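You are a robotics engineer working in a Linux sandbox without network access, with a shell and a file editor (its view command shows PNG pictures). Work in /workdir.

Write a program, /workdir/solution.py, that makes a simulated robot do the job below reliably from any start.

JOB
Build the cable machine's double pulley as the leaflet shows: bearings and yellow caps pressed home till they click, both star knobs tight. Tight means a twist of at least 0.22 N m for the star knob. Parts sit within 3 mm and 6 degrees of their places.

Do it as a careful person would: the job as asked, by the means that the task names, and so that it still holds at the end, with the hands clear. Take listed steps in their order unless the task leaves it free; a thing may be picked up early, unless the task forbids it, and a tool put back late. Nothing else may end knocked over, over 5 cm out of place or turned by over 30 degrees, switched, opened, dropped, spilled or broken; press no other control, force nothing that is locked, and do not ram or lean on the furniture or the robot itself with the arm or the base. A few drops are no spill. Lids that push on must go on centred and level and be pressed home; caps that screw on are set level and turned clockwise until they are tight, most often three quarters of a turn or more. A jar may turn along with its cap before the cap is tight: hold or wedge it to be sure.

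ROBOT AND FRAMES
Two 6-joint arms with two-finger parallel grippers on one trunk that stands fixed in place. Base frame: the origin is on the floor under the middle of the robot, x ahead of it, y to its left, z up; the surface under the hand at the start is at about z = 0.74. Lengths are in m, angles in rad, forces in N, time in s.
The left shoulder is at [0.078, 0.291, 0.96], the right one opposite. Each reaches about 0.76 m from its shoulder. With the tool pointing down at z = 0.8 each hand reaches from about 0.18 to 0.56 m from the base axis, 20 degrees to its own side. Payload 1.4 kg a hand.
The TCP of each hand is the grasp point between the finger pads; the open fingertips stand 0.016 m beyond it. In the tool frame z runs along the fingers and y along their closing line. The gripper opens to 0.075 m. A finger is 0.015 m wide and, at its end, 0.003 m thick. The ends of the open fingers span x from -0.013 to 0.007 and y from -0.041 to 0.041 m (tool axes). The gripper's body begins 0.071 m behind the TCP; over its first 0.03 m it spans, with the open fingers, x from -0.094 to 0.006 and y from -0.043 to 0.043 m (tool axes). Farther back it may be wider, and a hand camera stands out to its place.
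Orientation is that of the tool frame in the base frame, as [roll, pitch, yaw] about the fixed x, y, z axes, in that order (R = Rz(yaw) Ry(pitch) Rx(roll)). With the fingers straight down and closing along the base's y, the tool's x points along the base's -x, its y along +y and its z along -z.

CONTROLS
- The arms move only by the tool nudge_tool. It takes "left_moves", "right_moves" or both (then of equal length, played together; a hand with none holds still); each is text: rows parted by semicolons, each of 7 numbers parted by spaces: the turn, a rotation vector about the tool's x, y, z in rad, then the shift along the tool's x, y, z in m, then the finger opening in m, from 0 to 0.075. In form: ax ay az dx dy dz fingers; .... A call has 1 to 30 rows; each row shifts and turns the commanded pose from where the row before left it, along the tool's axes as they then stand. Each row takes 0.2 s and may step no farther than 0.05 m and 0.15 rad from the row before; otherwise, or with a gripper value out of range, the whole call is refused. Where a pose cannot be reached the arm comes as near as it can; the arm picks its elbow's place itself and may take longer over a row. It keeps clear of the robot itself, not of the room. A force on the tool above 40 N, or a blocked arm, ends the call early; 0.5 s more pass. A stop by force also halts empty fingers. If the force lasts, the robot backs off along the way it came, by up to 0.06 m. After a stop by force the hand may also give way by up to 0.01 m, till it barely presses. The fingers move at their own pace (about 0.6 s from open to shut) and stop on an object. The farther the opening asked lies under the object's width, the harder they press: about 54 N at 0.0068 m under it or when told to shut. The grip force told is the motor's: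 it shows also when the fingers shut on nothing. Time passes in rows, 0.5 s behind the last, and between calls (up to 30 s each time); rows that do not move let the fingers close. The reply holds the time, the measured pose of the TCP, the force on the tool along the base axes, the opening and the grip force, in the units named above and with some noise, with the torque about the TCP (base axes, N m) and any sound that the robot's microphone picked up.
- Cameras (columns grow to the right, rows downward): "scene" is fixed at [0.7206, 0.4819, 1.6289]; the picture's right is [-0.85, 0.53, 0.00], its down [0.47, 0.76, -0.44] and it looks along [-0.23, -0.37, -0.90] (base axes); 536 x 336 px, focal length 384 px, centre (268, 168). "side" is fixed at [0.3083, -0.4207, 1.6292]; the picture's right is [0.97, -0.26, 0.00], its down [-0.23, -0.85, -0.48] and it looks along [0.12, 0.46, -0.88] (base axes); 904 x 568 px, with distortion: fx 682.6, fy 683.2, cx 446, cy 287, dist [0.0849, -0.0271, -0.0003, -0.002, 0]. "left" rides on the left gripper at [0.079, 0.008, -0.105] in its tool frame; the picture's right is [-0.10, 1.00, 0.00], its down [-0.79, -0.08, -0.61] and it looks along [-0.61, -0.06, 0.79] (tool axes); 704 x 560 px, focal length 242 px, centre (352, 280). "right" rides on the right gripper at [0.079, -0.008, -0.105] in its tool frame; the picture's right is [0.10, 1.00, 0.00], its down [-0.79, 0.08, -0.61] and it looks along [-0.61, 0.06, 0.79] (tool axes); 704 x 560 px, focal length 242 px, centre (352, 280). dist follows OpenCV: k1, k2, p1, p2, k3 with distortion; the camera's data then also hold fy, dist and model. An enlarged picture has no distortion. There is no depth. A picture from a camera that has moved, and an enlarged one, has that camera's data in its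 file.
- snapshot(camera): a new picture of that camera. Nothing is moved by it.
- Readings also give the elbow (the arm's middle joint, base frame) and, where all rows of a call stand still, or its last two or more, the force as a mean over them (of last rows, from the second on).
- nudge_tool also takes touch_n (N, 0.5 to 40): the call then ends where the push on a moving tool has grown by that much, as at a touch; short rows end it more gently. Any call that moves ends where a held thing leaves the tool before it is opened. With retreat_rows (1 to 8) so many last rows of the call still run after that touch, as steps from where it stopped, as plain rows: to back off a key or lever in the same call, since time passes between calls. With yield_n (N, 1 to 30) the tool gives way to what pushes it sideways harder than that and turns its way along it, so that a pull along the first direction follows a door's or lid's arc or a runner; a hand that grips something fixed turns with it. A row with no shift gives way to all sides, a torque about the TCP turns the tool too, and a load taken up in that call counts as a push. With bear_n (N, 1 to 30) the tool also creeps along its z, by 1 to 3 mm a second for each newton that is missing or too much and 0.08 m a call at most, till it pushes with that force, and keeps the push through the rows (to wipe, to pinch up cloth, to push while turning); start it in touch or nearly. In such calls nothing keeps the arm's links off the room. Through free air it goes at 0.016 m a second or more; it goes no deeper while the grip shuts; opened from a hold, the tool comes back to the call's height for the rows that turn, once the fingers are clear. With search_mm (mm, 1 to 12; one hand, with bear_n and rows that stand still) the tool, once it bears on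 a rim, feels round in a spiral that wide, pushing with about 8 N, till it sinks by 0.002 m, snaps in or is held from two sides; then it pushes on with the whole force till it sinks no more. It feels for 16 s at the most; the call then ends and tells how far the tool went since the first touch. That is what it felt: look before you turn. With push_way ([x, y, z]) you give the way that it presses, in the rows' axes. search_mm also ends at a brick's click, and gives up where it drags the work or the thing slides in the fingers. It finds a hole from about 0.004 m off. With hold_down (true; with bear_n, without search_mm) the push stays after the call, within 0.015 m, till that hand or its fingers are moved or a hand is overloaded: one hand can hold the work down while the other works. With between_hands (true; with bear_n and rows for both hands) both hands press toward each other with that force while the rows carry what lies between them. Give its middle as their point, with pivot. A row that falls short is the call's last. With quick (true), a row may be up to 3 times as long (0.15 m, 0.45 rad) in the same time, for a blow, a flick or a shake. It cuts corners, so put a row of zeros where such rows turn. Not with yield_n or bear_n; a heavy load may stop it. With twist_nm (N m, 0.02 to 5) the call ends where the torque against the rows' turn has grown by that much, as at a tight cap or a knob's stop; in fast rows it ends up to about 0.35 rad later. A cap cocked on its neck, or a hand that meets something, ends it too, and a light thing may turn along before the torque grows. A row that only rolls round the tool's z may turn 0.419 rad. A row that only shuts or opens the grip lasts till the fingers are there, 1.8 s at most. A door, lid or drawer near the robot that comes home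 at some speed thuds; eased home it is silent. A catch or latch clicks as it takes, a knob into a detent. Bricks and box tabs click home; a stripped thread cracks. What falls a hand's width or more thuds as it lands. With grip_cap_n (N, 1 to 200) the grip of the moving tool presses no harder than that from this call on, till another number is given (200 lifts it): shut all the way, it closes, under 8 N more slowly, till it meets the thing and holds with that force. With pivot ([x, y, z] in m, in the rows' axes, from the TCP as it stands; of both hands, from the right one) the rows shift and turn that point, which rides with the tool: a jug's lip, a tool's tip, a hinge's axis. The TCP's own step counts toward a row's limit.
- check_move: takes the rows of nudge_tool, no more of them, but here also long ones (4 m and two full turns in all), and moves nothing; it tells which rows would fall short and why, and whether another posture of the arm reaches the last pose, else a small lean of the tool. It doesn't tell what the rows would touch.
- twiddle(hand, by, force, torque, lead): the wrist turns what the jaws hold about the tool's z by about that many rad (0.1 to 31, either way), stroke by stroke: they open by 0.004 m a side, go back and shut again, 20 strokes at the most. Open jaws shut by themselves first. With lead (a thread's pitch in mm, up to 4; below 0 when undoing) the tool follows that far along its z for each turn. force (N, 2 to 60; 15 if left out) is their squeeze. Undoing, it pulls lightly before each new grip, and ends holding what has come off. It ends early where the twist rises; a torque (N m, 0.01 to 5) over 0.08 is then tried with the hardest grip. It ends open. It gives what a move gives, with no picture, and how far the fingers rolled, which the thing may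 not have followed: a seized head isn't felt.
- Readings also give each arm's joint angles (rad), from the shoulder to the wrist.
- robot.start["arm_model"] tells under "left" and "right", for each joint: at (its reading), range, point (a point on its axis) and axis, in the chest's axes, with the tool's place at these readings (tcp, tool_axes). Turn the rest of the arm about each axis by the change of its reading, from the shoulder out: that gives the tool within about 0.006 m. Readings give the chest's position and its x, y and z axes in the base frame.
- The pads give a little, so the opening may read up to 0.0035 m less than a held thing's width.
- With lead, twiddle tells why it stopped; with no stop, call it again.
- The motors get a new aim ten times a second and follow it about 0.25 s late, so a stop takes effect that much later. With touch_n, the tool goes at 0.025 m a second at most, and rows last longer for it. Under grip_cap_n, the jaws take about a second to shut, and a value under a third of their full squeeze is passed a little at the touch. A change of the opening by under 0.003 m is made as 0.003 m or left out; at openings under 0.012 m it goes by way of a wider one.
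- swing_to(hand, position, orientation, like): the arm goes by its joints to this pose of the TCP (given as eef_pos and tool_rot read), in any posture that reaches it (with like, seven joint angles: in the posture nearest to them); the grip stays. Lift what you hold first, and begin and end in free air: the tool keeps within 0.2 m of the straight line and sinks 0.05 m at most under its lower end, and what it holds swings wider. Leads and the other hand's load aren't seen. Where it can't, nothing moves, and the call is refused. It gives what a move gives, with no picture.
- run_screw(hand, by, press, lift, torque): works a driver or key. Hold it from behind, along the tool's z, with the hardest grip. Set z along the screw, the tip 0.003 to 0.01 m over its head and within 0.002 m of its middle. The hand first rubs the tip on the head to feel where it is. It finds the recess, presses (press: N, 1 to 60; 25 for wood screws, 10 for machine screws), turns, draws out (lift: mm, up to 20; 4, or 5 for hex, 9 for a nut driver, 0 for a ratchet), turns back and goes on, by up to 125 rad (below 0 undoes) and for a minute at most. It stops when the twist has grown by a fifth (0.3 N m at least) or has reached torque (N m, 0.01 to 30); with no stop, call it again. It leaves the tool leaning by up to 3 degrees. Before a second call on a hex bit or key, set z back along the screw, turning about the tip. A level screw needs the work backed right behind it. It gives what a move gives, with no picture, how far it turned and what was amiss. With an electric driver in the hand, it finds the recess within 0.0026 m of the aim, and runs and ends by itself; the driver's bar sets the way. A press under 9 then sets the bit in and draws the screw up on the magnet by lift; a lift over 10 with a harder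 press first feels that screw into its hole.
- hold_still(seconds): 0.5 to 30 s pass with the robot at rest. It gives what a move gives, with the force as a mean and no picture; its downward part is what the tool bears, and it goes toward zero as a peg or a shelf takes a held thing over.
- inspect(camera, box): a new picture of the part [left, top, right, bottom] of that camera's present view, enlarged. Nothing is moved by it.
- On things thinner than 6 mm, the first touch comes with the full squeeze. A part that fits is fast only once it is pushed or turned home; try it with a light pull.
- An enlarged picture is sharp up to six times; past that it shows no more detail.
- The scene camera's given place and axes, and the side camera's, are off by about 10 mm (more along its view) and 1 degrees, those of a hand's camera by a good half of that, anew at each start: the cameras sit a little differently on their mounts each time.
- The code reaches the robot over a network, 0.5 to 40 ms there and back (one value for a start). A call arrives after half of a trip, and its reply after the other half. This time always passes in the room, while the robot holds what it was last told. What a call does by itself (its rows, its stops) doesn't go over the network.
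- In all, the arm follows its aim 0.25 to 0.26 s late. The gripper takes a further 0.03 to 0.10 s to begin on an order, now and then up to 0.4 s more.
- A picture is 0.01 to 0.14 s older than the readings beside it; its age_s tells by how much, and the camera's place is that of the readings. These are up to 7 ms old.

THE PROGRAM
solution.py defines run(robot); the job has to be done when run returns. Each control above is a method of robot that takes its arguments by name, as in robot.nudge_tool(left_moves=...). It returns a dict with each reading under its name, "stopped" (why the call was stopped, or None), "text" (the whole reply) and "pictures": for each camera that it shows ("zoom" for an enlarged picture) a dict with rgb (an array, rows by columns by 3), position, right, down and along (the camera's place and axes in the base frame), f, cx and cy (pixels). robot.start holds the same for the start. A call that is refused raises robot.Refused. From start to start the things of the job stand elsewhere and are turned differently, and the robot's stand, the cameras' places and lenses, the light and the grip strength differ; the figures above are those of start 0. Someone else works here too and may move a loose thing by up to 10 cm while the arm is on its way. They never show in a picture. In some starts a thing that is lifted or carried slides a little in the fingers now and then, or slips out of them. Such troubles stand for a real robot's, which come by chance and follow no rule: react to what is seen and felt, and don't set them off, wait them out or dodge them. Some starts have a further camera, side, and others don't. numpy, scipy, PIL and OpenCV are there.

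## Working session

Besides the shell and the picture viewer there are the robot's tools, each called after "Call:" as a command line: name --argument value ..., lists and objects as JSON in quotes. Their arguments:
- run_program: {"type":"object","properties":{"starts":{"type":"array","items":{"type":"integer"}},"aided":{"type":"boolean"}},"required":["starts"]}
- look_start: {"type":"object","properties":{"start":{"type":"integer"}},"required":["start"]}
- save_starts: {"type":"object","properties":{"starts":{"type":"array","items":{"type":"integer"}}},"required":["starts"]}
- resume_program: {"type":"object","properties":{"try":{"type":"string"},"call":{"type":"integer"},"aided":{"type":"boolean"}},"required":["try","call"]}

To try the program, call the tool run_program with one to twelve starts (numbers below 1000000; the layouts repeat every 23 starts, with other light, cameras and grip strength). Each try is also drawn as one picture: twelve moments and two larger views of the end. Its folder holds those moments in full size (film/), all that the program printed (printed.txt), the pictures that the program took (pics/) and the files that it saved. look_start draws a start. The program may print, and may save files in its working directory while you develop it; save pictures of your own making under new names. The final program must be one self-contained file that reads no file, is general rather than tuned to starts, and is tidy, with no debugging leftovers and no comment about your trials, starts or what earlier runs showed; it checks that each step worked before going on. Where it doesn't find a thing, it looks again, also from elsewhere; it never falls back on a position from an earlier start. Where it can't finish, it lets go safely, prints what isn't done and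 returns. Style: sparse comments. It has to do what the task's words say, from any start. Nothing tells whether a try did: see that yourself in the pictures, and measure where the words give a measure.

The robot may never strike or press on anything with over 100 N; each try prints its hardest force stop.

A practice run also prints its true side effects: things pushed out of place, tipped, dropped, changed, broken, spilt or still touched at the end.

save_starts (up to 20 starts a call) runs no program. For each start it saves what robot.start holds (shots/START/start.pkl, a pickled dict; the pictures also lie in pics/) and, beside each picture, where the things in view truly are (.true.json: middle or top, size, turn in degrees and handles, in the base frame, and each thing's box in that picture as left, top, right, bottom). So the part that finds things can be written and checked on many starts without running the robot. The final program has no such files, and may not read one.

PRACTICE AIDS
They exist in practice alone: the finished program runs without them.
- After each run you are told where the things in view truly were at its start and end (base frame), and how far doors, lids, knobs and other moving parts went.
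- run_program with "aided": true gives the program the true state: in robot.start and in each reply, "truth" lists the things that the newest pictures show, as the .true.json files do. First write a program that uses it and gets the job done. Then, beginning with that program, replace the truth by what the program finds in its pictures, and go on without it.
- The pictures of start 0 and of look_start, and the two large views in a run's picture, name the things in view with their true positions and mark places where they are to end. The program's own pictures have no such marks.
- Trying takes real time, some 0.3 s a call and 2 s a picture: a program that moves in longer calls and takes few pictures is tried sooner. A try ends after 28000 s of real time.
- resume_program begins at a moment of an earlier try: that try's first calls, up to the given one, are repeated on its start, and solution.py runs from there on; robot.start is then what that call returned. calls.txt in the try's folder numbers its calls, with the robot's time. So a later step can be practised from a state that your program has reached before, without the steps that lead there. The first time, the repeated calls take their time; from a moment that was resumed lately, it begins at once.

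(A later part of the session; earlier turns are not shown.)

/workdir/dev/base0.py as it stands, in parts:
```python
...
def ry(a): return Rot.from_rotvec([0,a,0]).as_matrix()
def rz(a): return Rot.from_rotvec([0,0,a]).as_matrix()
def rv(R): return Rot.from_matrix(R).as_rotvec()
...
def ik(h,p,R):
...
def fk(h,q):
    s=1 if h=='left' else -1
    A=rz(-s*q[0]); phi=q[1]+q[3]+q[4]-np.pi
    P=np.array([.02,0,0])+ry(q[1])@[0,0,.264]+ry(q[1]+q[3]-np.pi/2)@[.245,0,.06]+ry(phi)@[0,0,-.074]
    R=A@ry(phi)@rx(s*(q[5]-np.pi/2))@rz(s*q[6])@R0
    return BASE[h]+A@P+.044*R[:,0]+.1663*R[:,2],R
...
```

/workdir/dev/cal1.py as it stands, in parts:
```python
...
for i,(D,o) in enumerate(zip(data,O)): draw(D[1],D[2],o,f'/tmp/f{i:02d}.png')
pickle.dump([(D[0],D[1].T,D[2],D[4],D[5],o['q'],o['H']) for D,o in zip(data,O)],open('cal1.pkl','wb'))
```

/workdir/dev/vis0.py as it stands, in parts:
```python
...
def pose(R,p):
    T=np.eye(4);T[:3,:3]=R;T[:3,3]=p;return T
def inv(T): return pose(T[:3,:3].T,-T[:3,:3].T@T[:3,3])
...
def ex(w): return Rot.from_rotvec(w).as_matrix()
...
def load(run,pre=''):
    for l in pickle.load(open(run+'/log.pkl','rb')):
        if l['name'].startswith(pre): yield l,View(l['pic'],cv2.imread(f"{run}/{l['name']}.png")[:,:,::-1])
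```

```bash
cd /workdir/dev; cat > cal3.py <<'E'
from vis0 import *
from scipy.optimize import least_squares
D=pickle.load(open('cal1.pkl','rb'))
I=[0,1,3,4,5,6]
def grav(h,q):
    # potential-energy gradient with rough link masses
    def U(q):
        p,R=fk(h,q);e=.264*np.cos(q[1]);w=e+(ry(q[1]+q[3]-np.pi/2)@[.245,0,.06])[2]
        return 9.81*(1.2*e/2+.9*(e+w)/2+.45*w+.8*((p+R@[-.04,0,-.12])[2]))
    return np.array([-(U(q+1e-5*np.eye(7)[i])-U(q))/1e-5 for i in I])
f=lambda v:' '.join('%6.1f'%x for x in v)
for run in ('start0','start2'):
  for h in ('left','right'):
    d=[x for x in D if x[4].endswith(run) and x[0]['h']==h and x[5]>.8]
    Q=[ik(h,x[0]['p'],x[0]['R']) for x in d];G=[grav(h,q) for q in Q]
    X0=inv(pose(d[0][0]['R'],d[0][0]['p']))@d[0][1]
    keys=sorted({tuple(x[3][:2,3]) for x in d})
    def res(x,full=False):
        r=[]
        for (l,Tc,T,Tp,_,q,H),qr,g in zip(d,Q,G):
            qt=qr.copy();qt[I]+=x[:6]+x[6:12]*g
            p,R=fk(h,qt);k=18+3*keys.index(tuple(Tp[:2,3]))
            Tp=pose(rz(x[k+2])@Tp[:3,:3],Tp[:3,3]+[x[k],x[k+1],0])
            M=Tp@inv(T)@inv(X0@pose(ex(x[12:15]),x[15:18]))
            r.append(np.r_[(M[:3,3]-p)/.0004,rv(M[:3,:3]@R.T)/.002])
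        if full: return np.array(r)*np.r_[[.4]*3,[2]*3]
        return np.r_[np.ravel(r),x/np.r_[[.02]*3,[.05]*3,[.003]*3,[.02]*3,[.01]*3,[.005]*3,[.0004,.0004,.005]*len(keys)]]
    s=least_squares(res,np.zeros(18+3*len(keys)),x_scale=.01)
    print(run,h,'off',f(s.x[:6]*1e3),'comp',f(s.x[6:12]*1e3),'mount',f(s.x[12:18]*1e3),'plate',f(s.x[18:]*1e3))
    r=res(s.x,True);print('   rms mm/mrad',r.std(0).round(2),'max',np.abs(r).max(0).round(2), 'grav',np.mean(G,0).round(2))
E
python3 cal3.py
```

```text
start0 left off   -7.7   23.5  -27.9   30.3   -1.0  -54.1 comp    0.0   -0.8    1.3   13.9   -1.3   -1.9 mount   10.3   -0.0    5.0   -3.4   -1.7    4.4 plate   -0.9    0.4    6.8
   rms mm/mrad [0.52 0.88 0.43 1.6  1.69 2.76] max [1.05 1.36 0.9  3.59 3.29 4.99] grav [-0.    8.14  4.15  0.21  0.    0.  ]
start0 right off   16.5  -50.9   31.2  -35.8   31.2   54.3 comp    0.0    2.0    3.0    4.4   36.3    3.7 mount   -1.1  -13.5   -6.5   -2.6   -4.4    2.0 plate    1.1    0.3    5.8    0.3    0.9    8.9
   rms mm/mrad [0.83 1.08 0.45 1.39 1.31 3.76] max [1.56 1.81 0.79 3.31 3.45 7.39] grav [-0.    9.91  4.42  0.3   0.    0.  ]
start2 left off    7.0  -37.1   10.5  -23.6   10.9    0.6 comp   -0.0    1.7    3.1   11.7   30.6    2.2 mount    8.7   -2.7   -1.7   -1.0   -3.7   -0.6 plate    1.3   -0.7    3.6
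   rms mm/mrad [0.51 0.98 0.35 1.92 1.31 2.83] max [1.02 2.05 0.86 3.86 3.18 5.19] grav [ 0.    9.68  4.32  0.2  -0.    0.  ]
start2 right off    2.6  -12.6   19.0  -27.8   -2.3    1.7 comp    0.0    0.3    2.0   -7.1   45.2    4.0 mount    0.7   -1.2   -3.3    4.0    3.3   -1.6 plate    1.3    1.1   -0.8
   rms mm/mrad [0.84 0.53 0.29 1.61 1.07 2.59] max [1.34 1.34 0.48 3.57 3.43 6.9 ] grav [ 0.   10.58  4.53  0.36  0.    0.  ]
```

```bash
cd /workdir/runs/007_start0; python3 - <<'E'
import cv2,numpy as np,pickle
g=lambda a:np.clip((a/255.)**.55*300,0,255).astype(np.uint8)
r=lambda a,s:cv2.resize(g(a),None,fx=s,fy=s,interpolation=cv2.INTER_CUBIC)
a=r(cv2.imread('own30.png')[200:560,180:560],2)
b=r(cv2.imread('own0.png')[200:560,180:560],2)
c=r(cv2.imread('knobr1.png')[360:560,0:190],4)[:720];d=r(cv2.imread('knobr1.png')[380:560,514:704],4)
cv2.imwrite('/workdir/pics/a.png',np.vstack([np.hstack([a,b]),np.hstack([c,d])]))
for l in pickle.load(open('log.pkl','rb')):
    if l['name'].startswith('own'): print(l['w'],l['pic']['f'],l['pic']['cx'],l['pic']['cy'])
E
```

```text
0.0 603.6 354.5 287.5
0.015 603.6 354.5 287.5
0.03 603.6 354.5 287.5
0.05 603.6 354.5 287.5
0.075 603.6 354.5 287.5
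```

View /workdir/pics/a.png

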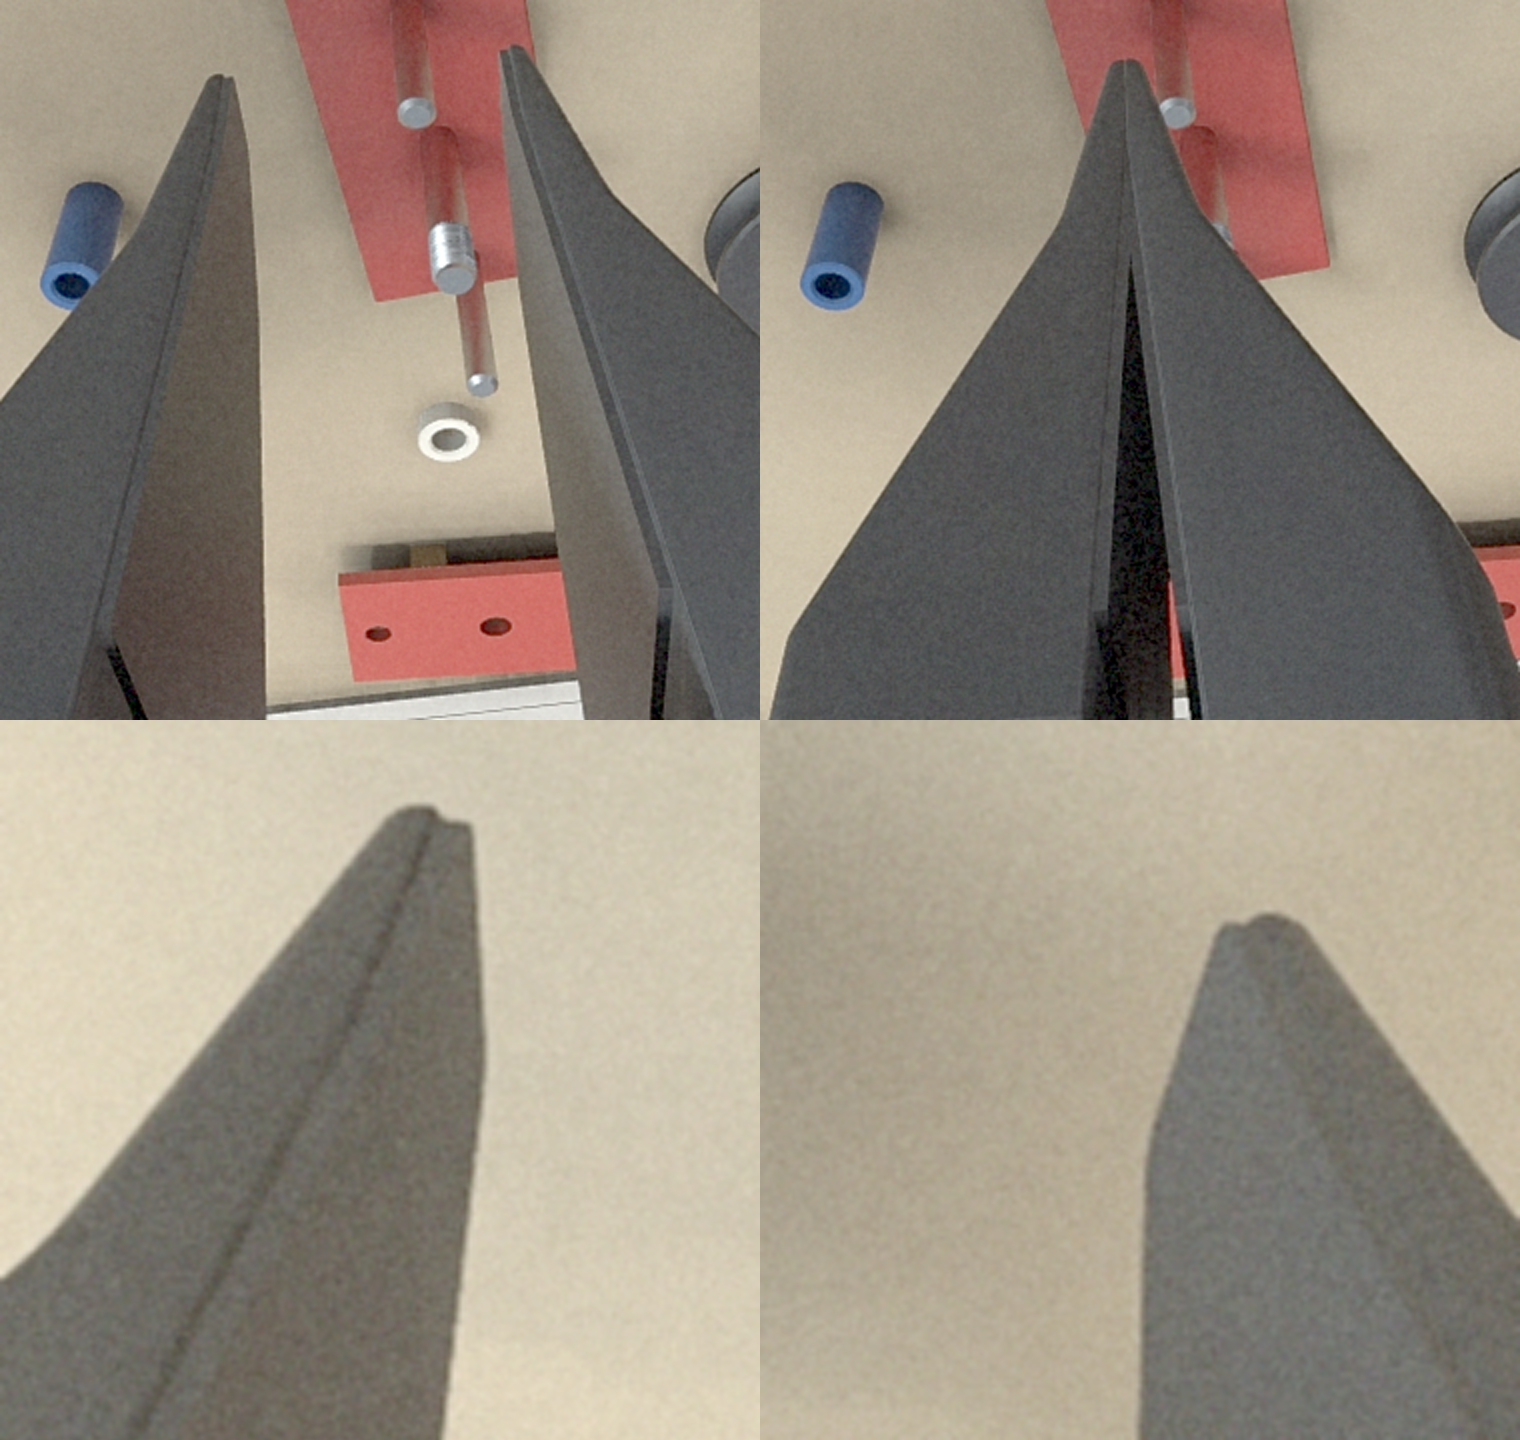

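```bash
cd /workdir; ls; ls dev runs; cat dev/base0.py
```

```text
dev
ov.py
pics
runs
shots
solution.py
start0
dev:
an1.py
an2.py
base0.py
cal1.pkl
cal1.py
cal2.py
cal3.py
kin0.py
mont.py
plot.py
vis0.py

runs:
002_start0
003_start0
004_start0
004_start1
005_start0
005_start1
006_start0
006_start1
006_start2
007_start0
007_start2
import numpy as np, cv2, pickle, time
from scipy.spatial.transform import Rotation as Rot
np.set_printoptions(precision=4,suppress=True,linewidth=170)
R0=np.diag([-1.,1,-1])
def rx(a): return Rot.from_rotvec([a,0,0]).as_matrix()
def ry(a): return Rot.from_rotvec([0,a,0]).as_matrix()
def rz(a): return Rot.from_rotvec([0,0,a]).as_matrix()
def rv(R): return Rot.from_matrix(R).as_rotvec()
BASE={'left':np.array([.06,.3,.96]),'right':np.array([.06,-.3,.96])}
def ik(h,p,R):
    W=p-0.044*R[:,0]-0.1663*R[:,2]-BASE[h]
    az=np.arctan2(W[1],W[0])
    phi,a5,a6=Rot.from_matrix(rz(-az)@R@R0).as_euler('YXZ')
    r=np.hypot(W[0],W[1])-0.02+0.074*np.sin(phi); z=W[2]+0.074*np.cos(phi)
    L1,L2=0.264,np.hypot(.245,.06); D=np.hypot(r,z)
    c=(D*D-L1*L1-L2*L2)/(2*L1*L2)
    if abs(c)>1: return None
    e=np.arccos(c)
    q2=np.arctan2(r,z)-np.arctan2(L2*np.sin(e),L1+L2*np.cos(e))
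    q3=e+np.arctan2(.06,.245)
    q4=phi-q2-q3+np.pi
    s=1 if h=='left' else -1
    return np.array([-s*az,q2,0,q3,q4,np.pi/2+s*a5,s*a6])
def toolR(yaw,tilt): return rz(yaw)@ry(-tilt)@R0
def azim(h,p): return np.arctan2(p[1]-BASE[h][1],p[0]-BASE[h][0])
LOG=[];VERB=0
class Arm:
    def __init__(s,robot,h):
        s.r=robot;s.h=h;s.read(robot.start);s.cp=s.p.copy();s.cR=s.R.copy();s.g=.075
    def read(s,d):
        s.d=d;h=s.h
        s.p=np.array(d[h+'_eef_pos']);s.R=Rot.from_euler('xyz',d[h+'_tool_rot']).as_matrix();s.w=d[h+'_gripper_width'];s.q=np.array(d[h+'_joint angles']);s.F=np.array(d[h+'_wrist_force']);s.T=np.array(d[h+'_ft_torque'])
    def go(s,p,R=None,g=None,n=None,still=0,step=.03,**kw):
        R=s.cR if R is None else R; p=np.array(p,float)
        if g is not None: s.g=g
        w=rv(s.cR.T@R)
        n=n or int(max(1,np.ceil(np.linalg.norm(p-s.cp)/step),np.ceil(np.linalg.norm(w)/.12)))
        rows=[];Rc=s.cR
        for i in range(n):
            rows.append([*(w/n),*(Rc.T@(p-s.cp)/n),s.g]);Rc=Rc@Rot.from_rotvec(w/n).as_matrix()
        rows+=[[0]*6+[s.g]]*still
        t0=time.time()
        d=s.r.nudge_tool(**{s.h+'_moves':'; '.join(' '.join('%.6f'%v for v in r) for r in rows)},**kw)
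        s.cp=p;s.cR=R;s.read(d)
        if VERB: print(s.h,'cmd',p,'err mm',np.round((s.p-p)*1e3,1),'rot deg',np.round(np.degrees(rv(s.R@R.T)),2),'F',s.F,'w',s.w,'t',d['time'],d['stopped'],list(d.get('pictures',{})),'%.2f'%(time.time()-t0))
        return d
    def snap(s,name,box=None):
        t0=time.time()
        d=s.r.snapshot(camera=s.h) if box is None else s.r.inspect(camera=s.h,box=box)
        pic=list(d['pictures'].values())[0]
        cv2.imwrite(name+'.png',pic['rgb'][:,:,::-1])
        LOG.append(dict(name=name,h=s.h,p=s.p,R=s.R,q=s.q,w=s.w,pic={k:v for k,v in pic.items() if k!='rgb'},truth=d.get('truth')))
        pickle.dump(LOG,open('log.pkl','wb'))
        if VERB: print('  snap',name,pic['rgb'].shape,pic['f'],'%.2f'%(time.time()-t0),d['text'][:100])
        return pic
def fk(h,q):
    s=1 if h=='left' else -1
    A=rz(-s*q[0]); phi=q[1]+q[3]+q[4]-np.pi
    P=np.array([.02,0,0])+ry(q[1])@[0,0,.264]+ry(q[1]+q[3]-np.pi/2)@[.245,0,.06]+ry(phi)@[0,0,-.074]
    R=A@ry(phi)@rx(s*(q[5]-np.pi/2))@rz(s*q[6])@R0
    return BASE[h]+A@P+.044*R[:,0]+.1663*R[:,2],R
def playq(s,qs,g=None,**kw):
    if g is not None: s.g=g
    rows=[]
    for q in qs:
        p,R=fk(s.h,q)
        n=int(max(1,np.ceil(np.linalg.norm(p-s.cp)/.045),np.ceil(np.linalg.norm(rv(s.cR.T@R))/.14)))
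        w=rv(s.cR.T@R)/n;dp=(p-s.cp)/n
        for i in range(n):
            rows.append([*w,*(s.cR.T@dp),s.g]);s.cR=s.cR@Rot.from_rotvec(w).as_matrix();s.cp=s.cp+dp
    for i in range(0,len(rows),30):
        d=s.r.nudge_tool(**{s.h+'_moves':'; '.join(' '.join('%.7f'%v for v in r) for r in rows[i:i+30])},**kw)
    s.read(d);s.qc=np.array(qs[-1]);s.qm=ik(s.h,s.p,s.R)
    if s.qm is None: s.qm=s.q
    return d
Arm.playq=playq
def swing(s,p,R):
    d=s.r.swing_to(hand=s.h,position=[float(v) for v in p],orientation=list(Rot.from_matrix(R).as_euler('xyz')));s.read(d);s.cp=np.array(p,float);s.cR=R;s.qc=ik(s.h,s.cp,R);s.qm=ik(s.h,s.p,s.R)
Arm.swing=swing
BAND=np.array([8,24,0,17,21,18,14])*1e-3
def goc(s,p,R,g=None,it=1):
    qt=ik(s.h,np.array(p,float),R)
    for k in range(it):
        sg=np.clip((qt-s.qm)/.004,-1,1)
        s.playq([qt+BAND*sg]*2+[qt],g)
Arm.goc=goc
def proj(pic,X):
    d=np.array(X)-pic['position'];z=d@pic['along']
    return np.array([pic['cx']+pic['f']*(d@pic['right'])/z,pic['cy']+pic['f']*(d@pic['down'])/z]).T
def zoomat(s,name,X,zm):
    sg=1 if s.h=='left' else -1
    al=np.array([-.61,-.06*sg,.79]);al/=np.linalg.norm(al);r=np.array([-.1*sg,1,0]);r-=al*(r@al);r/=np.linalg.norm(r)
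    pic=dict(position=s.p+s.R@[.079,.008*sg,-.105],along=s.R@al,right=s.R@r,down=s.R@np.cross(al,r),f=241.8,cx=352,cy=280)
    u=proj(pic,X);w,h=352/zm,280/zm
    u=np.clip(u,[w,h],[704-w,560-h])
    return s.snap(name,[int(u[0]-w),int(u[1]-h),int(u[0]+w),int(u[1]+h)])
Arm.zoomat=zoomat
```

```bash
cd /workdir; cat dev/vis0.py; cat dev/cal1.py; cat dev/mont.py
```

```text
exec(open('/workdir/dev/base0.py').read())
def pose(R,p):
    T=np.eye(4);T[:3,:3]=R;T[:3,3]=p;return T
def inv(T): return pose(T[:3,:3].T,-T[:3,:3].T@T[:3,3])
def app(T,P): return P@T[:3,:3].T+T[:3,3]
def ex(w): return Rot.from_rotvec(w).as_matrix()
class View:
    def __init__(s,pic,rgb):
        s.f=pic['f'];s.c=np.array([pic['cx']-.5,pic['cy']-.5]);s.rgb=rgb
        R=np.array([pic['right'],pic['down'],pic['along']]).T
        U,_,V=np.linalg.svd(R);s.T=pose(U@V,pic['position'])
        l=cv2.GaussianBlur(rgb.astype(np.float32),(0,0),.7)
        s.feat=np.dstack([l.mean(2),1.2*(l[...,0]-l[...,1]),1.2*(l[...,1]-l[...,2])])
        s.red=np.log((l[...,0]+12)/(l[...,1]+12))
    def proj(s,X): return s.c+s.f*X[...,:2]/np.maximum(X[...,2:],1e-3)
TAGS={}
def ring(x,y,r,z,tag,n=32,sense=1):
    a=np.arange(n)*2*np.pi/n;N=np.c_[np.cos(a),np.sin(a),0*a]
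    return np.array([x,y,z])+r*N,np.c_[-N[:,1],N[:,0],0*a],sense*N,[tag]*n
def line(a,b,N,tag,n):
    a,b=np.array(a,float),np.array(b,float);t=(np.arange(n)[:,None]+.5)/n
    return a+(b-a)*t,np.tile((b-a)/np.linalg.norm(b-a),(n,1)),np.tile(np.array(N,float),(n,1)),[tag]*n
def flanks(x,y,r,z0,z1,c,tag,n):
    a=np.arctan2(c[1]-y,c[0]-x);b=np.arccos(min(1,r/np.hypot(c[0]-x,c[1]-y)));o=[]
    for t in (a-b,a+b):
        N=np.array([np.cos(t),np.sin(t),0]);o.append(line([x,y,z0]+r*N,[x,y,z1]+r*N,N,tag,n))
    return o
def cat(E): return [np.concatenate([e[k] for e in E]) for k in range(4)]
STEPS=np.r_[np.arange(.0005,.004,.0007),np.arange(.004,.12,.002)]
def rays(P,c):
    d=c-P;return P[:,None]+STEPS[:,None]*(d/np.linalg.norm(d,axis=1)[:,None])[:,None]
def incyl(X,cyl,m=-.0002):
    o=np.zeros(X.shape[:-1],bool)
    for x,y,ri,ro,z0,z1 in cyl:
        r=np.hypot(X[...,0]-x,X[...,1]-y);o|=(r<ro+m)&((r>ri-m)|(ri==0))&(X[...,2]>z0-m)&(X[...,2]<z1+m)
    return o
POL={'red':(0,1,0),'lit':(1,0,0),'dark':(-1,0,0),'blue':(0,-.7,-.7),'yel':(0,0,1),'org':(0,.7,.7)}
def search(v,u,n,tags,reach,pol):
    st=max(1,reach/16);s=np.arange(-reach-st,reach+1.5*st,st);t=np.c_[-n[:,1],n[:,0]]
    f=v.feat if st<1.5 else cv2.GaussianBlur(v.feat,(0,0),st*.6)
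    prof=0
    for k in (-1.5,0,1.5):
        X=(u[:,None]+s[:,None]*n[:,None]+k*t[:,None]).astype(np.float32)
        prof=prof+cv2.remap(f,X[...,0],X[...,1],cv2.INTER_LINEAR,borderMode=cv2.BORDER_REPLICATE)/3
    g=prof[:,:-2]-prof[:,2:]
    W=np.array([POL.get(pol.get(t),(0,0,0)) for t in tags],float)
    r=np.where(W.any(1)[:,None],np.maximum(np.einsum('ijk,ik->ij',g,W),0),np.linalg.norm(g,axis=2))
    a,b,c=r[:,:-2],r[:,1:-1],r[:,2:]
    pk=(b>=a)&(b>c)
    pos=s[2:-2]+st*np.clip(.5*(a-c)/np.minimum(a-2*b+c,-1e-9),-.5,.5)
    b=b/(prof[:,2:-2,0]+20)
    return pos,np.where(pk,np.clip((b-.025)/.1,0,None)**.5,0)
def fit(v,model,T,reaches,pol,hide=None,prior=(.1,.03)):
    T0=T.copy()
    for reach in reaches:
        c=inv(T)[:3,3];E,cyl=model(c);P,D,N,tags=cat(E)
        X=app(T,P);u=v.proj(X)
        t=v.proj(app(T,P+1e-4*D))-u;n=np.c_[t[:,1],-t[:,0]]/np.linalg.norm(t,axis=1)[:,None]
        n*=np.sign(np.sum(n*(v.proj(app(T,P+1e-4*N))-u),1))[:,None]
        Y=rays(P,c)
        ok=~incyl(Y,cyl).any(1)&(X[:,2]>.01)&(u>3).all(1)&(u<np.array(v.rgb.shape[1::-1])-4).all(1)
        if hide: ok&=~hide(app(T,Y)).any(1)
        idx=np.flatnonzero(ok);P,u,n,tags=P[ok],u[ok],n[ok],tags[ok]
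        pos,amp=search(v,u,n,tags,reach,pol);I=np.arange(len(P))
        for sg in np.geomspace(reach*.6,max(.8,reach*.2),5):
            X=app(T,P);d=np.sum((v.proj(X)-u)*n,1)
            k=np.argmax(np.minimum(amp,1.6)*np.exp(-.5*((pos-d[:,None])/sg)**2),1)
            e=pos[I,k]-d;w=np.minimum(amp[I,k],1)/(1+(e/(.6*sg))**2)**2
            G=v.f/X[:,2:]*np.c_[n,-np.sum(n*X[:,:2],1)/X[:,2]]
            J=np.c_[np.cross(X-T[:3,3],G),G]
            L=np.diag([prior[0]**-2]*3+[prior[1]**-2]*3);x0=np.r_[rv(T[:3,:3]@T0[:3,:3].T),T[:3,3]-T0[:3,3]]
            H=J.T@(J*w[:,None])/(2*sg)**2
            dx=np.linalg.solve(H+L,J.T@(w*e)/(2*sg)**2-L@x0)
            T=pose(ex(dx[:3])@T[:3,:3],T[:3,3]+dx[3:])
    return T,dict(idx=idx,u=u+n*pos[I,k][:,None],n=n,w=w,e=e,tags=tags,P=P,H=H,q=np.mean((np.abs(e)<1.2)&(amp[I,k]>.3)))
def draw(v,T,o,name=None,sc=1):
    im=cv2.resize(v.rgb[:,:,::-1],None,fx=sc,fy=sc,interpolation=cv2.INTER_CUBIC)
    for p,w in zip(v.proj(app(T,o['P'])),o['w']): cv2.circle(im,tuple(np.int32(((p+.5)*sc-.5)*16)),16,(0,255,0) if w>.3 else (255,0,255),-1,cv2.LINE_AA,4)
    if name: cv2.imwrite(name,im)
    return im
def mount(h):
    sg=1 if h=='left' else -1
    al=np.array([-.61,-.06*sg,.79]);al/=np.linalg.norm(al);r=np.array([-.1*sg,1,0]);r-=al*(r@al);r/=np.linalg.norm(r)
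    return pose(np.c_[r,np.cross(al,r),al],[.079,.008*sg,-.105])
def fingers(X,g,m=.003):
    x,y,z=X[...,0],np.abs(X[...,1])-g/2,.016-X[...,2]
    return (z>-m)&(x<.006+m)&(x>-.006-z-m)&(y>-m)&(y<.003+.5*z+m)|(z>.075)&(x<.006+m)&(y<.06)
def load(run,pre=''):
    for l in pickle.load(open(run+'/log.pkl','rb')):
        if l['name'].startswith(pre): yield l,View(l['pic'],cv2.imread(f"{run}/{l['name']}.png")[:,:,::-1])
from vis0 import *
from scipy.optimize import least_squares
dims=dict(L=.092,W=.028,t=.0045,a=.0412,p=.0813,ra=.005,rp=.004,ha=.06,hp=.055,ta=.0038,tp=.0028,ca=.0012,cp=.0012,th=.047)
def plate(d,fine=True):
    def m(c):
        E=[];cyl=[]
        C=np.array([[1,1],[-1,1],[-1,-1],[1,-1]])*[d['L'],d['W']]
        for i in range(4):
            a,b=C[i],C[(i+1)%4];N=np.r_[(a+b)/np.linalg.norm(a+b),0];near=(c[:2]-a)@N[:2]>0;z=d['t']
            E.append(line([*a,z],[*b,z],N,'crease' if near else 'out',50 if i%2==0 else 24))
            if near and fine: E.append(line([*a,0],[*b,0],N,'foot',25 if i%2==0 else 12))
        for x,k in ((-d['p'],'p'),(-d['a'],'a'),(0,'p'),(d['a'],'a'),(d['p'],'p')):
            r,h=d['r'+k],d['h'+k]
            E+=flanks(x,0,r,.01,h-.003,c,'fl'+k,10)+[ring(x,0,d['t'+k],h,'top'+k,20),ring(x,0,r,h-d['c'+k],'ch'+k,16)]
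            cyl+=[(x,0,0,r,0,h-d['c'+k]),(x,0,0,d['t'+k],0,h)]
        return E,cyl
    return m
pol={'out':'red','crease':'rl','foot':'dark'};POL['rl']=(.7,.7,0)
data=[]
for run in ('../runs/007_start0','../runs/007_start2'):
  for l,v in load(run,'pl_'):
    tr=[t for t in l['truth'] if t['name']=='axle plate'][0]
    Tp=pose(rz(np.radians(tr['yaw'])),[*tr['centre'][:2],.74])
    T0=inv(v.T)@Tp
    red=cv2.resize((v.red>.32).astype(np.float32),None,fx=.25,fy=.25,interpolation=cv2.INTER_AREA)
    m=np.zeros_like(red);cv2.fillPoly(m,[np.int32(v.proj(app(T0,np.array([[1,1,0],[-1,1,0],[-1,-1,0],[1,-1,0]])*[.092,.028,0]+[0,0,.003]))/4)],1)
    cc=cv2.matchTemplate(cv2.copyMakeBorder(red*2-1,20,20,20,20,0),m,cv2.TM_CCORR);dy,dx=np.unravel_index(cc.argmax(),cc.shape)
    T0=pose(ex(np.array([-(dy-20)*4,(dx-20)*4,0])/v.f*.8),[0,0,0])@T0
    X=mount(l['h'])
    hide=lambda Y:fingers(app(X,Y),l['w'],.008)
    T,o=fit(v,lambda c:(plate(dims,False)(c)[0][:4],[]),T0,[40,20],pol,hide)
    data.append([l,v,T,hide,Tp,run])
names=list(dims)
for it in range(12):
    O=[]
    for D in data:
        D[2],o=fit(D[1],plate(dims),D[2],[[14,10],[12],[10],[10],[8],[8],[6],[6],[5],[4],[4],[4]][it],pol,D[3]);O.append(o)
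    print(np.round(np.percentile([o["q"] for o in O],[0,10,50,90]),2))
    # Schur: dims update
    A=0;b=0
    for D,o in zip(data,O):
        T=D[2];v=D[1];c=inv(T)[:3,3]
        res=lambda d,T:np.sum((v.proj(app(T,cat(plate(d)(c)[0])[0][o['idx']]))-o['u'])*o['n'],1)
        r=res(dims,T);J=[]
        for k in names: J.append((res({**dims,k:dims[k]+1e-5},T)-r)/1e-5)
        for k in range(6):
            dx=np.eye(6)[k]*1e-5;J.append((res(dims,pose(ex(dx[:3])@T[:3,:3],T[:3,3]+dx[3:]))-r)/1e-5)
        J=np.array(J).T;w=o['w']*(o['q']>.4);H=J.T@(J*w[:,None])+1e-6*np.eye(len(names)+6);g=J.T@(w*r);n=len(names)
        S=H[:n,n:]@np.linalg.inv(H[n:,n:]);A=A+H[:n,:n]-S@H[n:,:n];b=b+g[:n]-S@g[n:]
    A=A+np.diag([1e14 if k=='L' else 1e4 for k in names])
    for k,dx in zip(names,-np.linalg.solve(A,b)): dims[k]+=dx
    print({k:round(float(x)*1e3,2) for k,x in dims.items()})
for i,(D,o) in enumerate(zip(data,O)): draw(D[1],D[2],o,f'/tmp/f{i:02d}.png')
pickle.dump([(D[0],D[1].T,D[2],D[4],D[5],o['q'],o['H']) for D,o in zip(data,O)],open('cal1.pkl','wb'))
import sys,cv2,numpy as np
# mont.py out cols width files...
out,cols,w=sys.argv[1],int(sys.argv[2]),int(sys.argv[3])
ims=[]
for f in sys.argv[4:]:
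    a=cv2.imread(f); s=w/a.shape[1]; a=cv2.resize(a,None,fx=s,fy=s,interpolation=cv2.INTER_AREA if s<1 else cv2.INTER_CUBIC)
    cv2.putText(a,f.split('/')[-1][:-4],(4,14),0,.45,(0,255,255),1); ims.append(a)
h=max(a.shape[0] for a in ims)
ims=[cv2.copyMakeBorder(a,0,h-a.shape[0],0,max(0,w-a.shape[1]),0)[:,:w] for a in ims]
while len(ims)%cols: ims.append(np.zeros_like(ims[0]))
cv2.imwrite('/workdir/pics/'+out+'.png',np.vstack([np.hstack(ims[i:i+cols]) for i in range(0,len(ims),cols)]))
```

View /workdir/start0/pics/000_side.png

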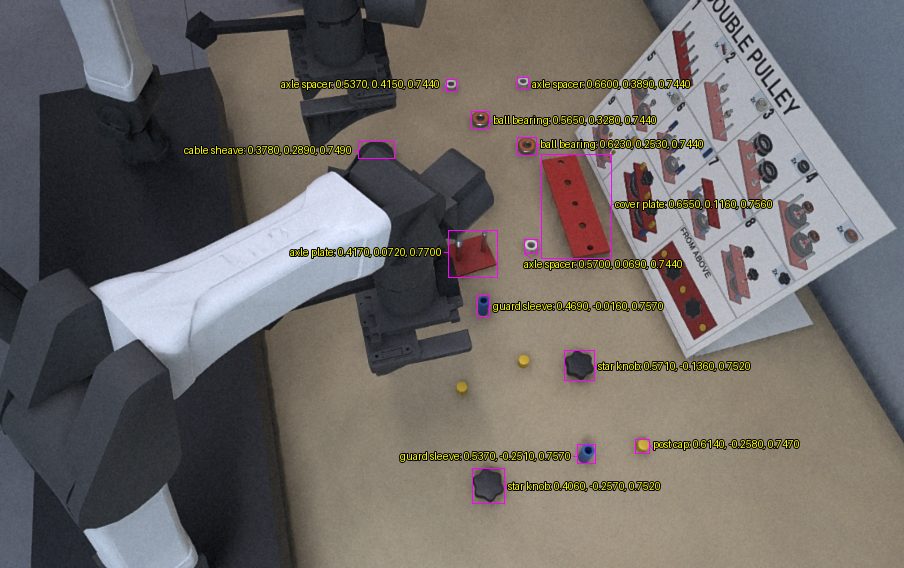

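```bash
cd /workdir; ls runs/007_start0; cat solution.py | sed -n '95,200p'; cd runs/007_start0; python3 ../../dev/mont.py m 3 600 own0.png own15.png own30.png own50.png own75.png pl_left00.png
```

```text
bearingl1.png
bearingl1w.png
bearingl2.png
bearingl2w.png
calls.txt
capr1.png
capr1w.png
film
film.png
fw.png
fz.png
fz0.png
knobr1.png
knobr1w.png
knobr2.png
knobr2w.png
log.pkl
own0.png
own15.png
own30.png
own50.png
own75.png
pics
pl_left00.png
pl_left01.png
pl_left02.png
pl_left03.png
pl_left04.png
pl_left05.png
pl_left06.png
pl_left07.png
pl_left08.png
pl_left09.png
pl_left10.png
pl_left11.png
pl_left12.png
pl_left13.png
pl_left14.png
pl_left15.png
pl_right00.png
pl_right01.png
pl_right02.png
pl_right03.png
pl_right04.png
pl_right05.png
pl_right06.png
pl_right07.png
pl_right08.png
pl_right09.png
pl_right10.png
pl_right11.png
pl_right12.png
pl_right13.png
pl_right14.png
pl_right15.png
printed.txt
sheavel1.png
sheavel1w.png
sheavel2.png
sheavel2w.png
sleevel1.png
sleevel1w.png
sleevel2.png
sleevel2w.png
sleever1.png
sleever1w.png
sleever2.png
sleever2w.png
solution.py
spacerl1.png
spacerl1w.png
spacerl2.png
spacerl2w.png
spacerr1.png
spacerr1w.png
    u=np.clip(u,[w,h],[704-w,560-h])
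    return s.snap(name,[int(u[0]-w),int(u[1]-h),int(u[0]+w),int(u[1]+h)])
Arm.zoomat=zoomat
def run(robot):
    A={h:Arm(robot,h) for h in ('left','right')}
    T=robot.start['truth']
    park={'left':np.array([.25,.55,.98]),'right':np.array([.25,-.55,.98])}
    for h in A: A[h].swing(park[h],toolR(azim(h,park[h]),.2))
    d=robot.snapshot(camera='scene');T=d['truth']
    pl=np.array([t for t in T if t['name']=='axle plate'][0]['centre'])
    rng=np.random.default_rng(0)
    for h,a in A.items():
        n=0
        for k in range(200):
            if n>=16: break
            tilt=rng.uniform(0,.6);yaw=azim(h,pl)+rng.uniform(-1.3,1.3)
            R=toolR(yaw,tilt)@rx(rng.uniform(-.15,.15))
            p=pl+[0,0,rng.uniform(.06,.1)]+rz(yaw)@[rng.uniform(-.03,.05),rng.uniform(-.04,.04),0]
            q=ik(h,p,R)
            if q is None or q[3]<.5 or abs(q[4])>1.5 or abs(q[6])>2: continue
            try: a.swing(p,R)
            except robot.Refused as e: print(e);continue
            a.goc(p,R)
            a.zoomat(f'pl_{h}{n:02d}',pl+[0,0,-.01],1.8);n+=1
        seen={}
        for t in T:
            c=np.array(t['centre'])
            if t['name']=='axle plate' or seen.get(t['name'],0)>=2: continue
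            for tilt in (.3,.5):
                R=toolR(azim(h,c),tilt);p=np.array([c[0],c[1],.81])-rz(azim(h,c))@[.0,0,0]
                q=ik(h,p,R)
                if q is not None and q[3]>.45 and np.hypot(*(p-pl)[:2])>.07: break
            else: continue
            try: a.swing(p+[0,0,.06],R)
            except robot.Refused as e: print(e);continue
            a.goc(p,R)
            seen[t['name']]=seen.get(t['name'],0)+1
            nm=t['name'].split()[1]+h[0]+str(seen[t['name']])
            a.snap(nm+'w');a.zoomat(nm,c,1.8 if 'plate' in nm else 4)
            a.goc(p+[0,0,.07],R)
        a.swing(park[h],toolR(azim(h,park[h]),.2))
    L,Rr=A['left'],A['right']
    p=np.array([.36,.07,.90]);L.swing(p,toolR(0,0));L.goc(p,toolR(0,0))
    p2=np.array([.36,-.12,.9]);R2=toolR(np.pi/2,.9)
    Rr.swing(p2,R2);Rr.goc(p2,R2)
    Rr.snap('fw');Rr.zoomat('fz',p+[0,-.03,.02],3)
    L.goc(p,toolR(0,0),g=0);Rr.zoomat('fz0',p+[0,0,.02],3)
    for g in (0,.015,.03,.05,.075):
        L.playq([L.qm]*4,g);L.zoomat('own%d'%(g*1000),L.p,2.5)
```

View /workdir/pics/m.png

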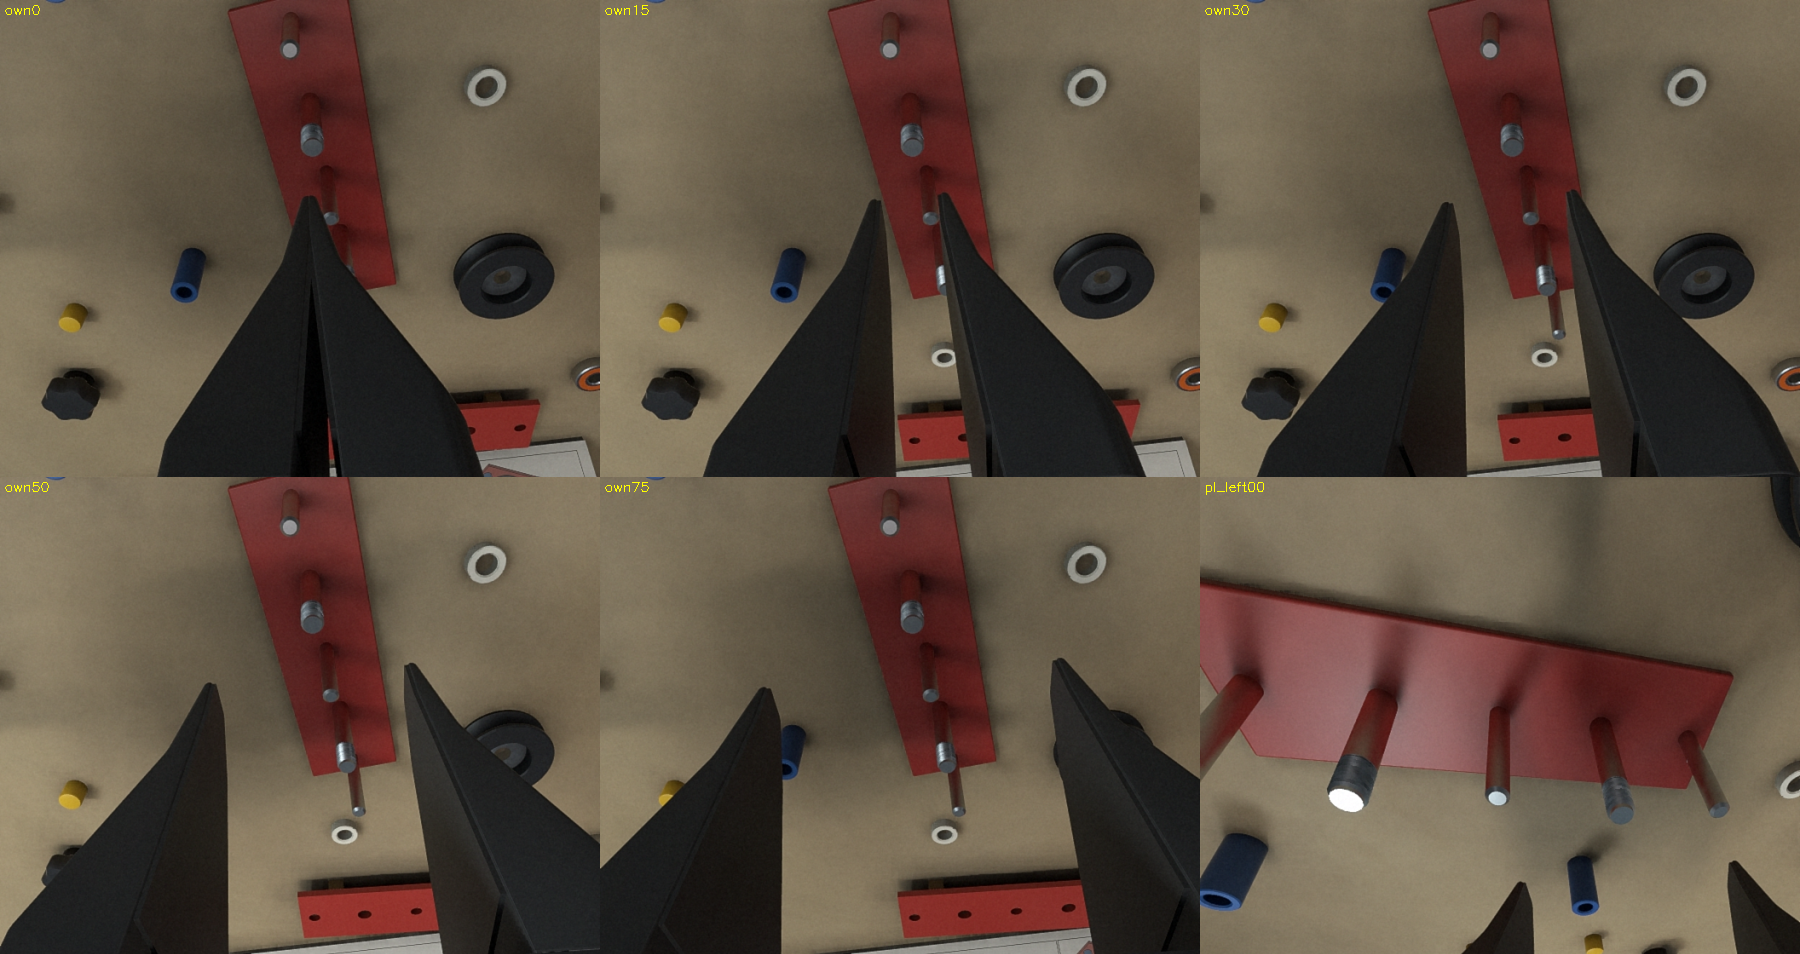

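```bash
cd /workdir; ls runs/007_start2 | grep -v pl_ | tr '\n' ' '; cd runs/007_start0; python3 ../../dev/mont.py m 3 640 spacerl1.png sheavel1.png bearingl1.png sleevel1.png capr1.png knobr1.png; cd /workdir; python3 - <<'E'
import json,glob,collections
S=collections.defaultdict(set)
for f in glob.glob('shots/*/pics/*.true.json'):
    d=json.load(open(f))
    for t in (d if isinstance(d,list) else d.get('things',[])):
        S[t['name']].add((tuple(t.get('size',[])),t.get('centre',[0,0,0])[2]))
for k,v in S.items(): print(k,v)
E
```

```text
bearingl1.png bearingl1w.png bearingl2.png bearingl2w.png bearingr1.png bearingr1w.png calls.txt film film.png knobl1.png knobl1w.png log.pkl pics printed.txt sheavel1.png sheavel1w.png sheavel2.png sheavel2w.png sleevel1.png sleevel1w.png sleever1.png sleever1w.png sleever2.png sleever2w.png solution.py spacerl1.png spacerl1w.png spacerl2.png spacerl2w.png spacerr1.png spacerr1w.png spacerr2.png spacerr2w.png axle plate {((0.184, 0.056, 0.06), 0.77)}
axle spacer {((0.019, 0.019, 0.008), 0.744)}
cable sheave {((0.058, 0.057, 0.018), 0.749)}
guard sleeve {((0.016, 0.016, 0.035), 0.757)}
cover plate {((0.184, 0.056, 0.005), 0.756)}
ball bearing {((0.03, 0.029, 0.009), 0.744)}
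star knob {((0.039, 0.039, 0.024), 0.752)}
post cap {((0.015, 0.015, 0.014), 0.747)}
```

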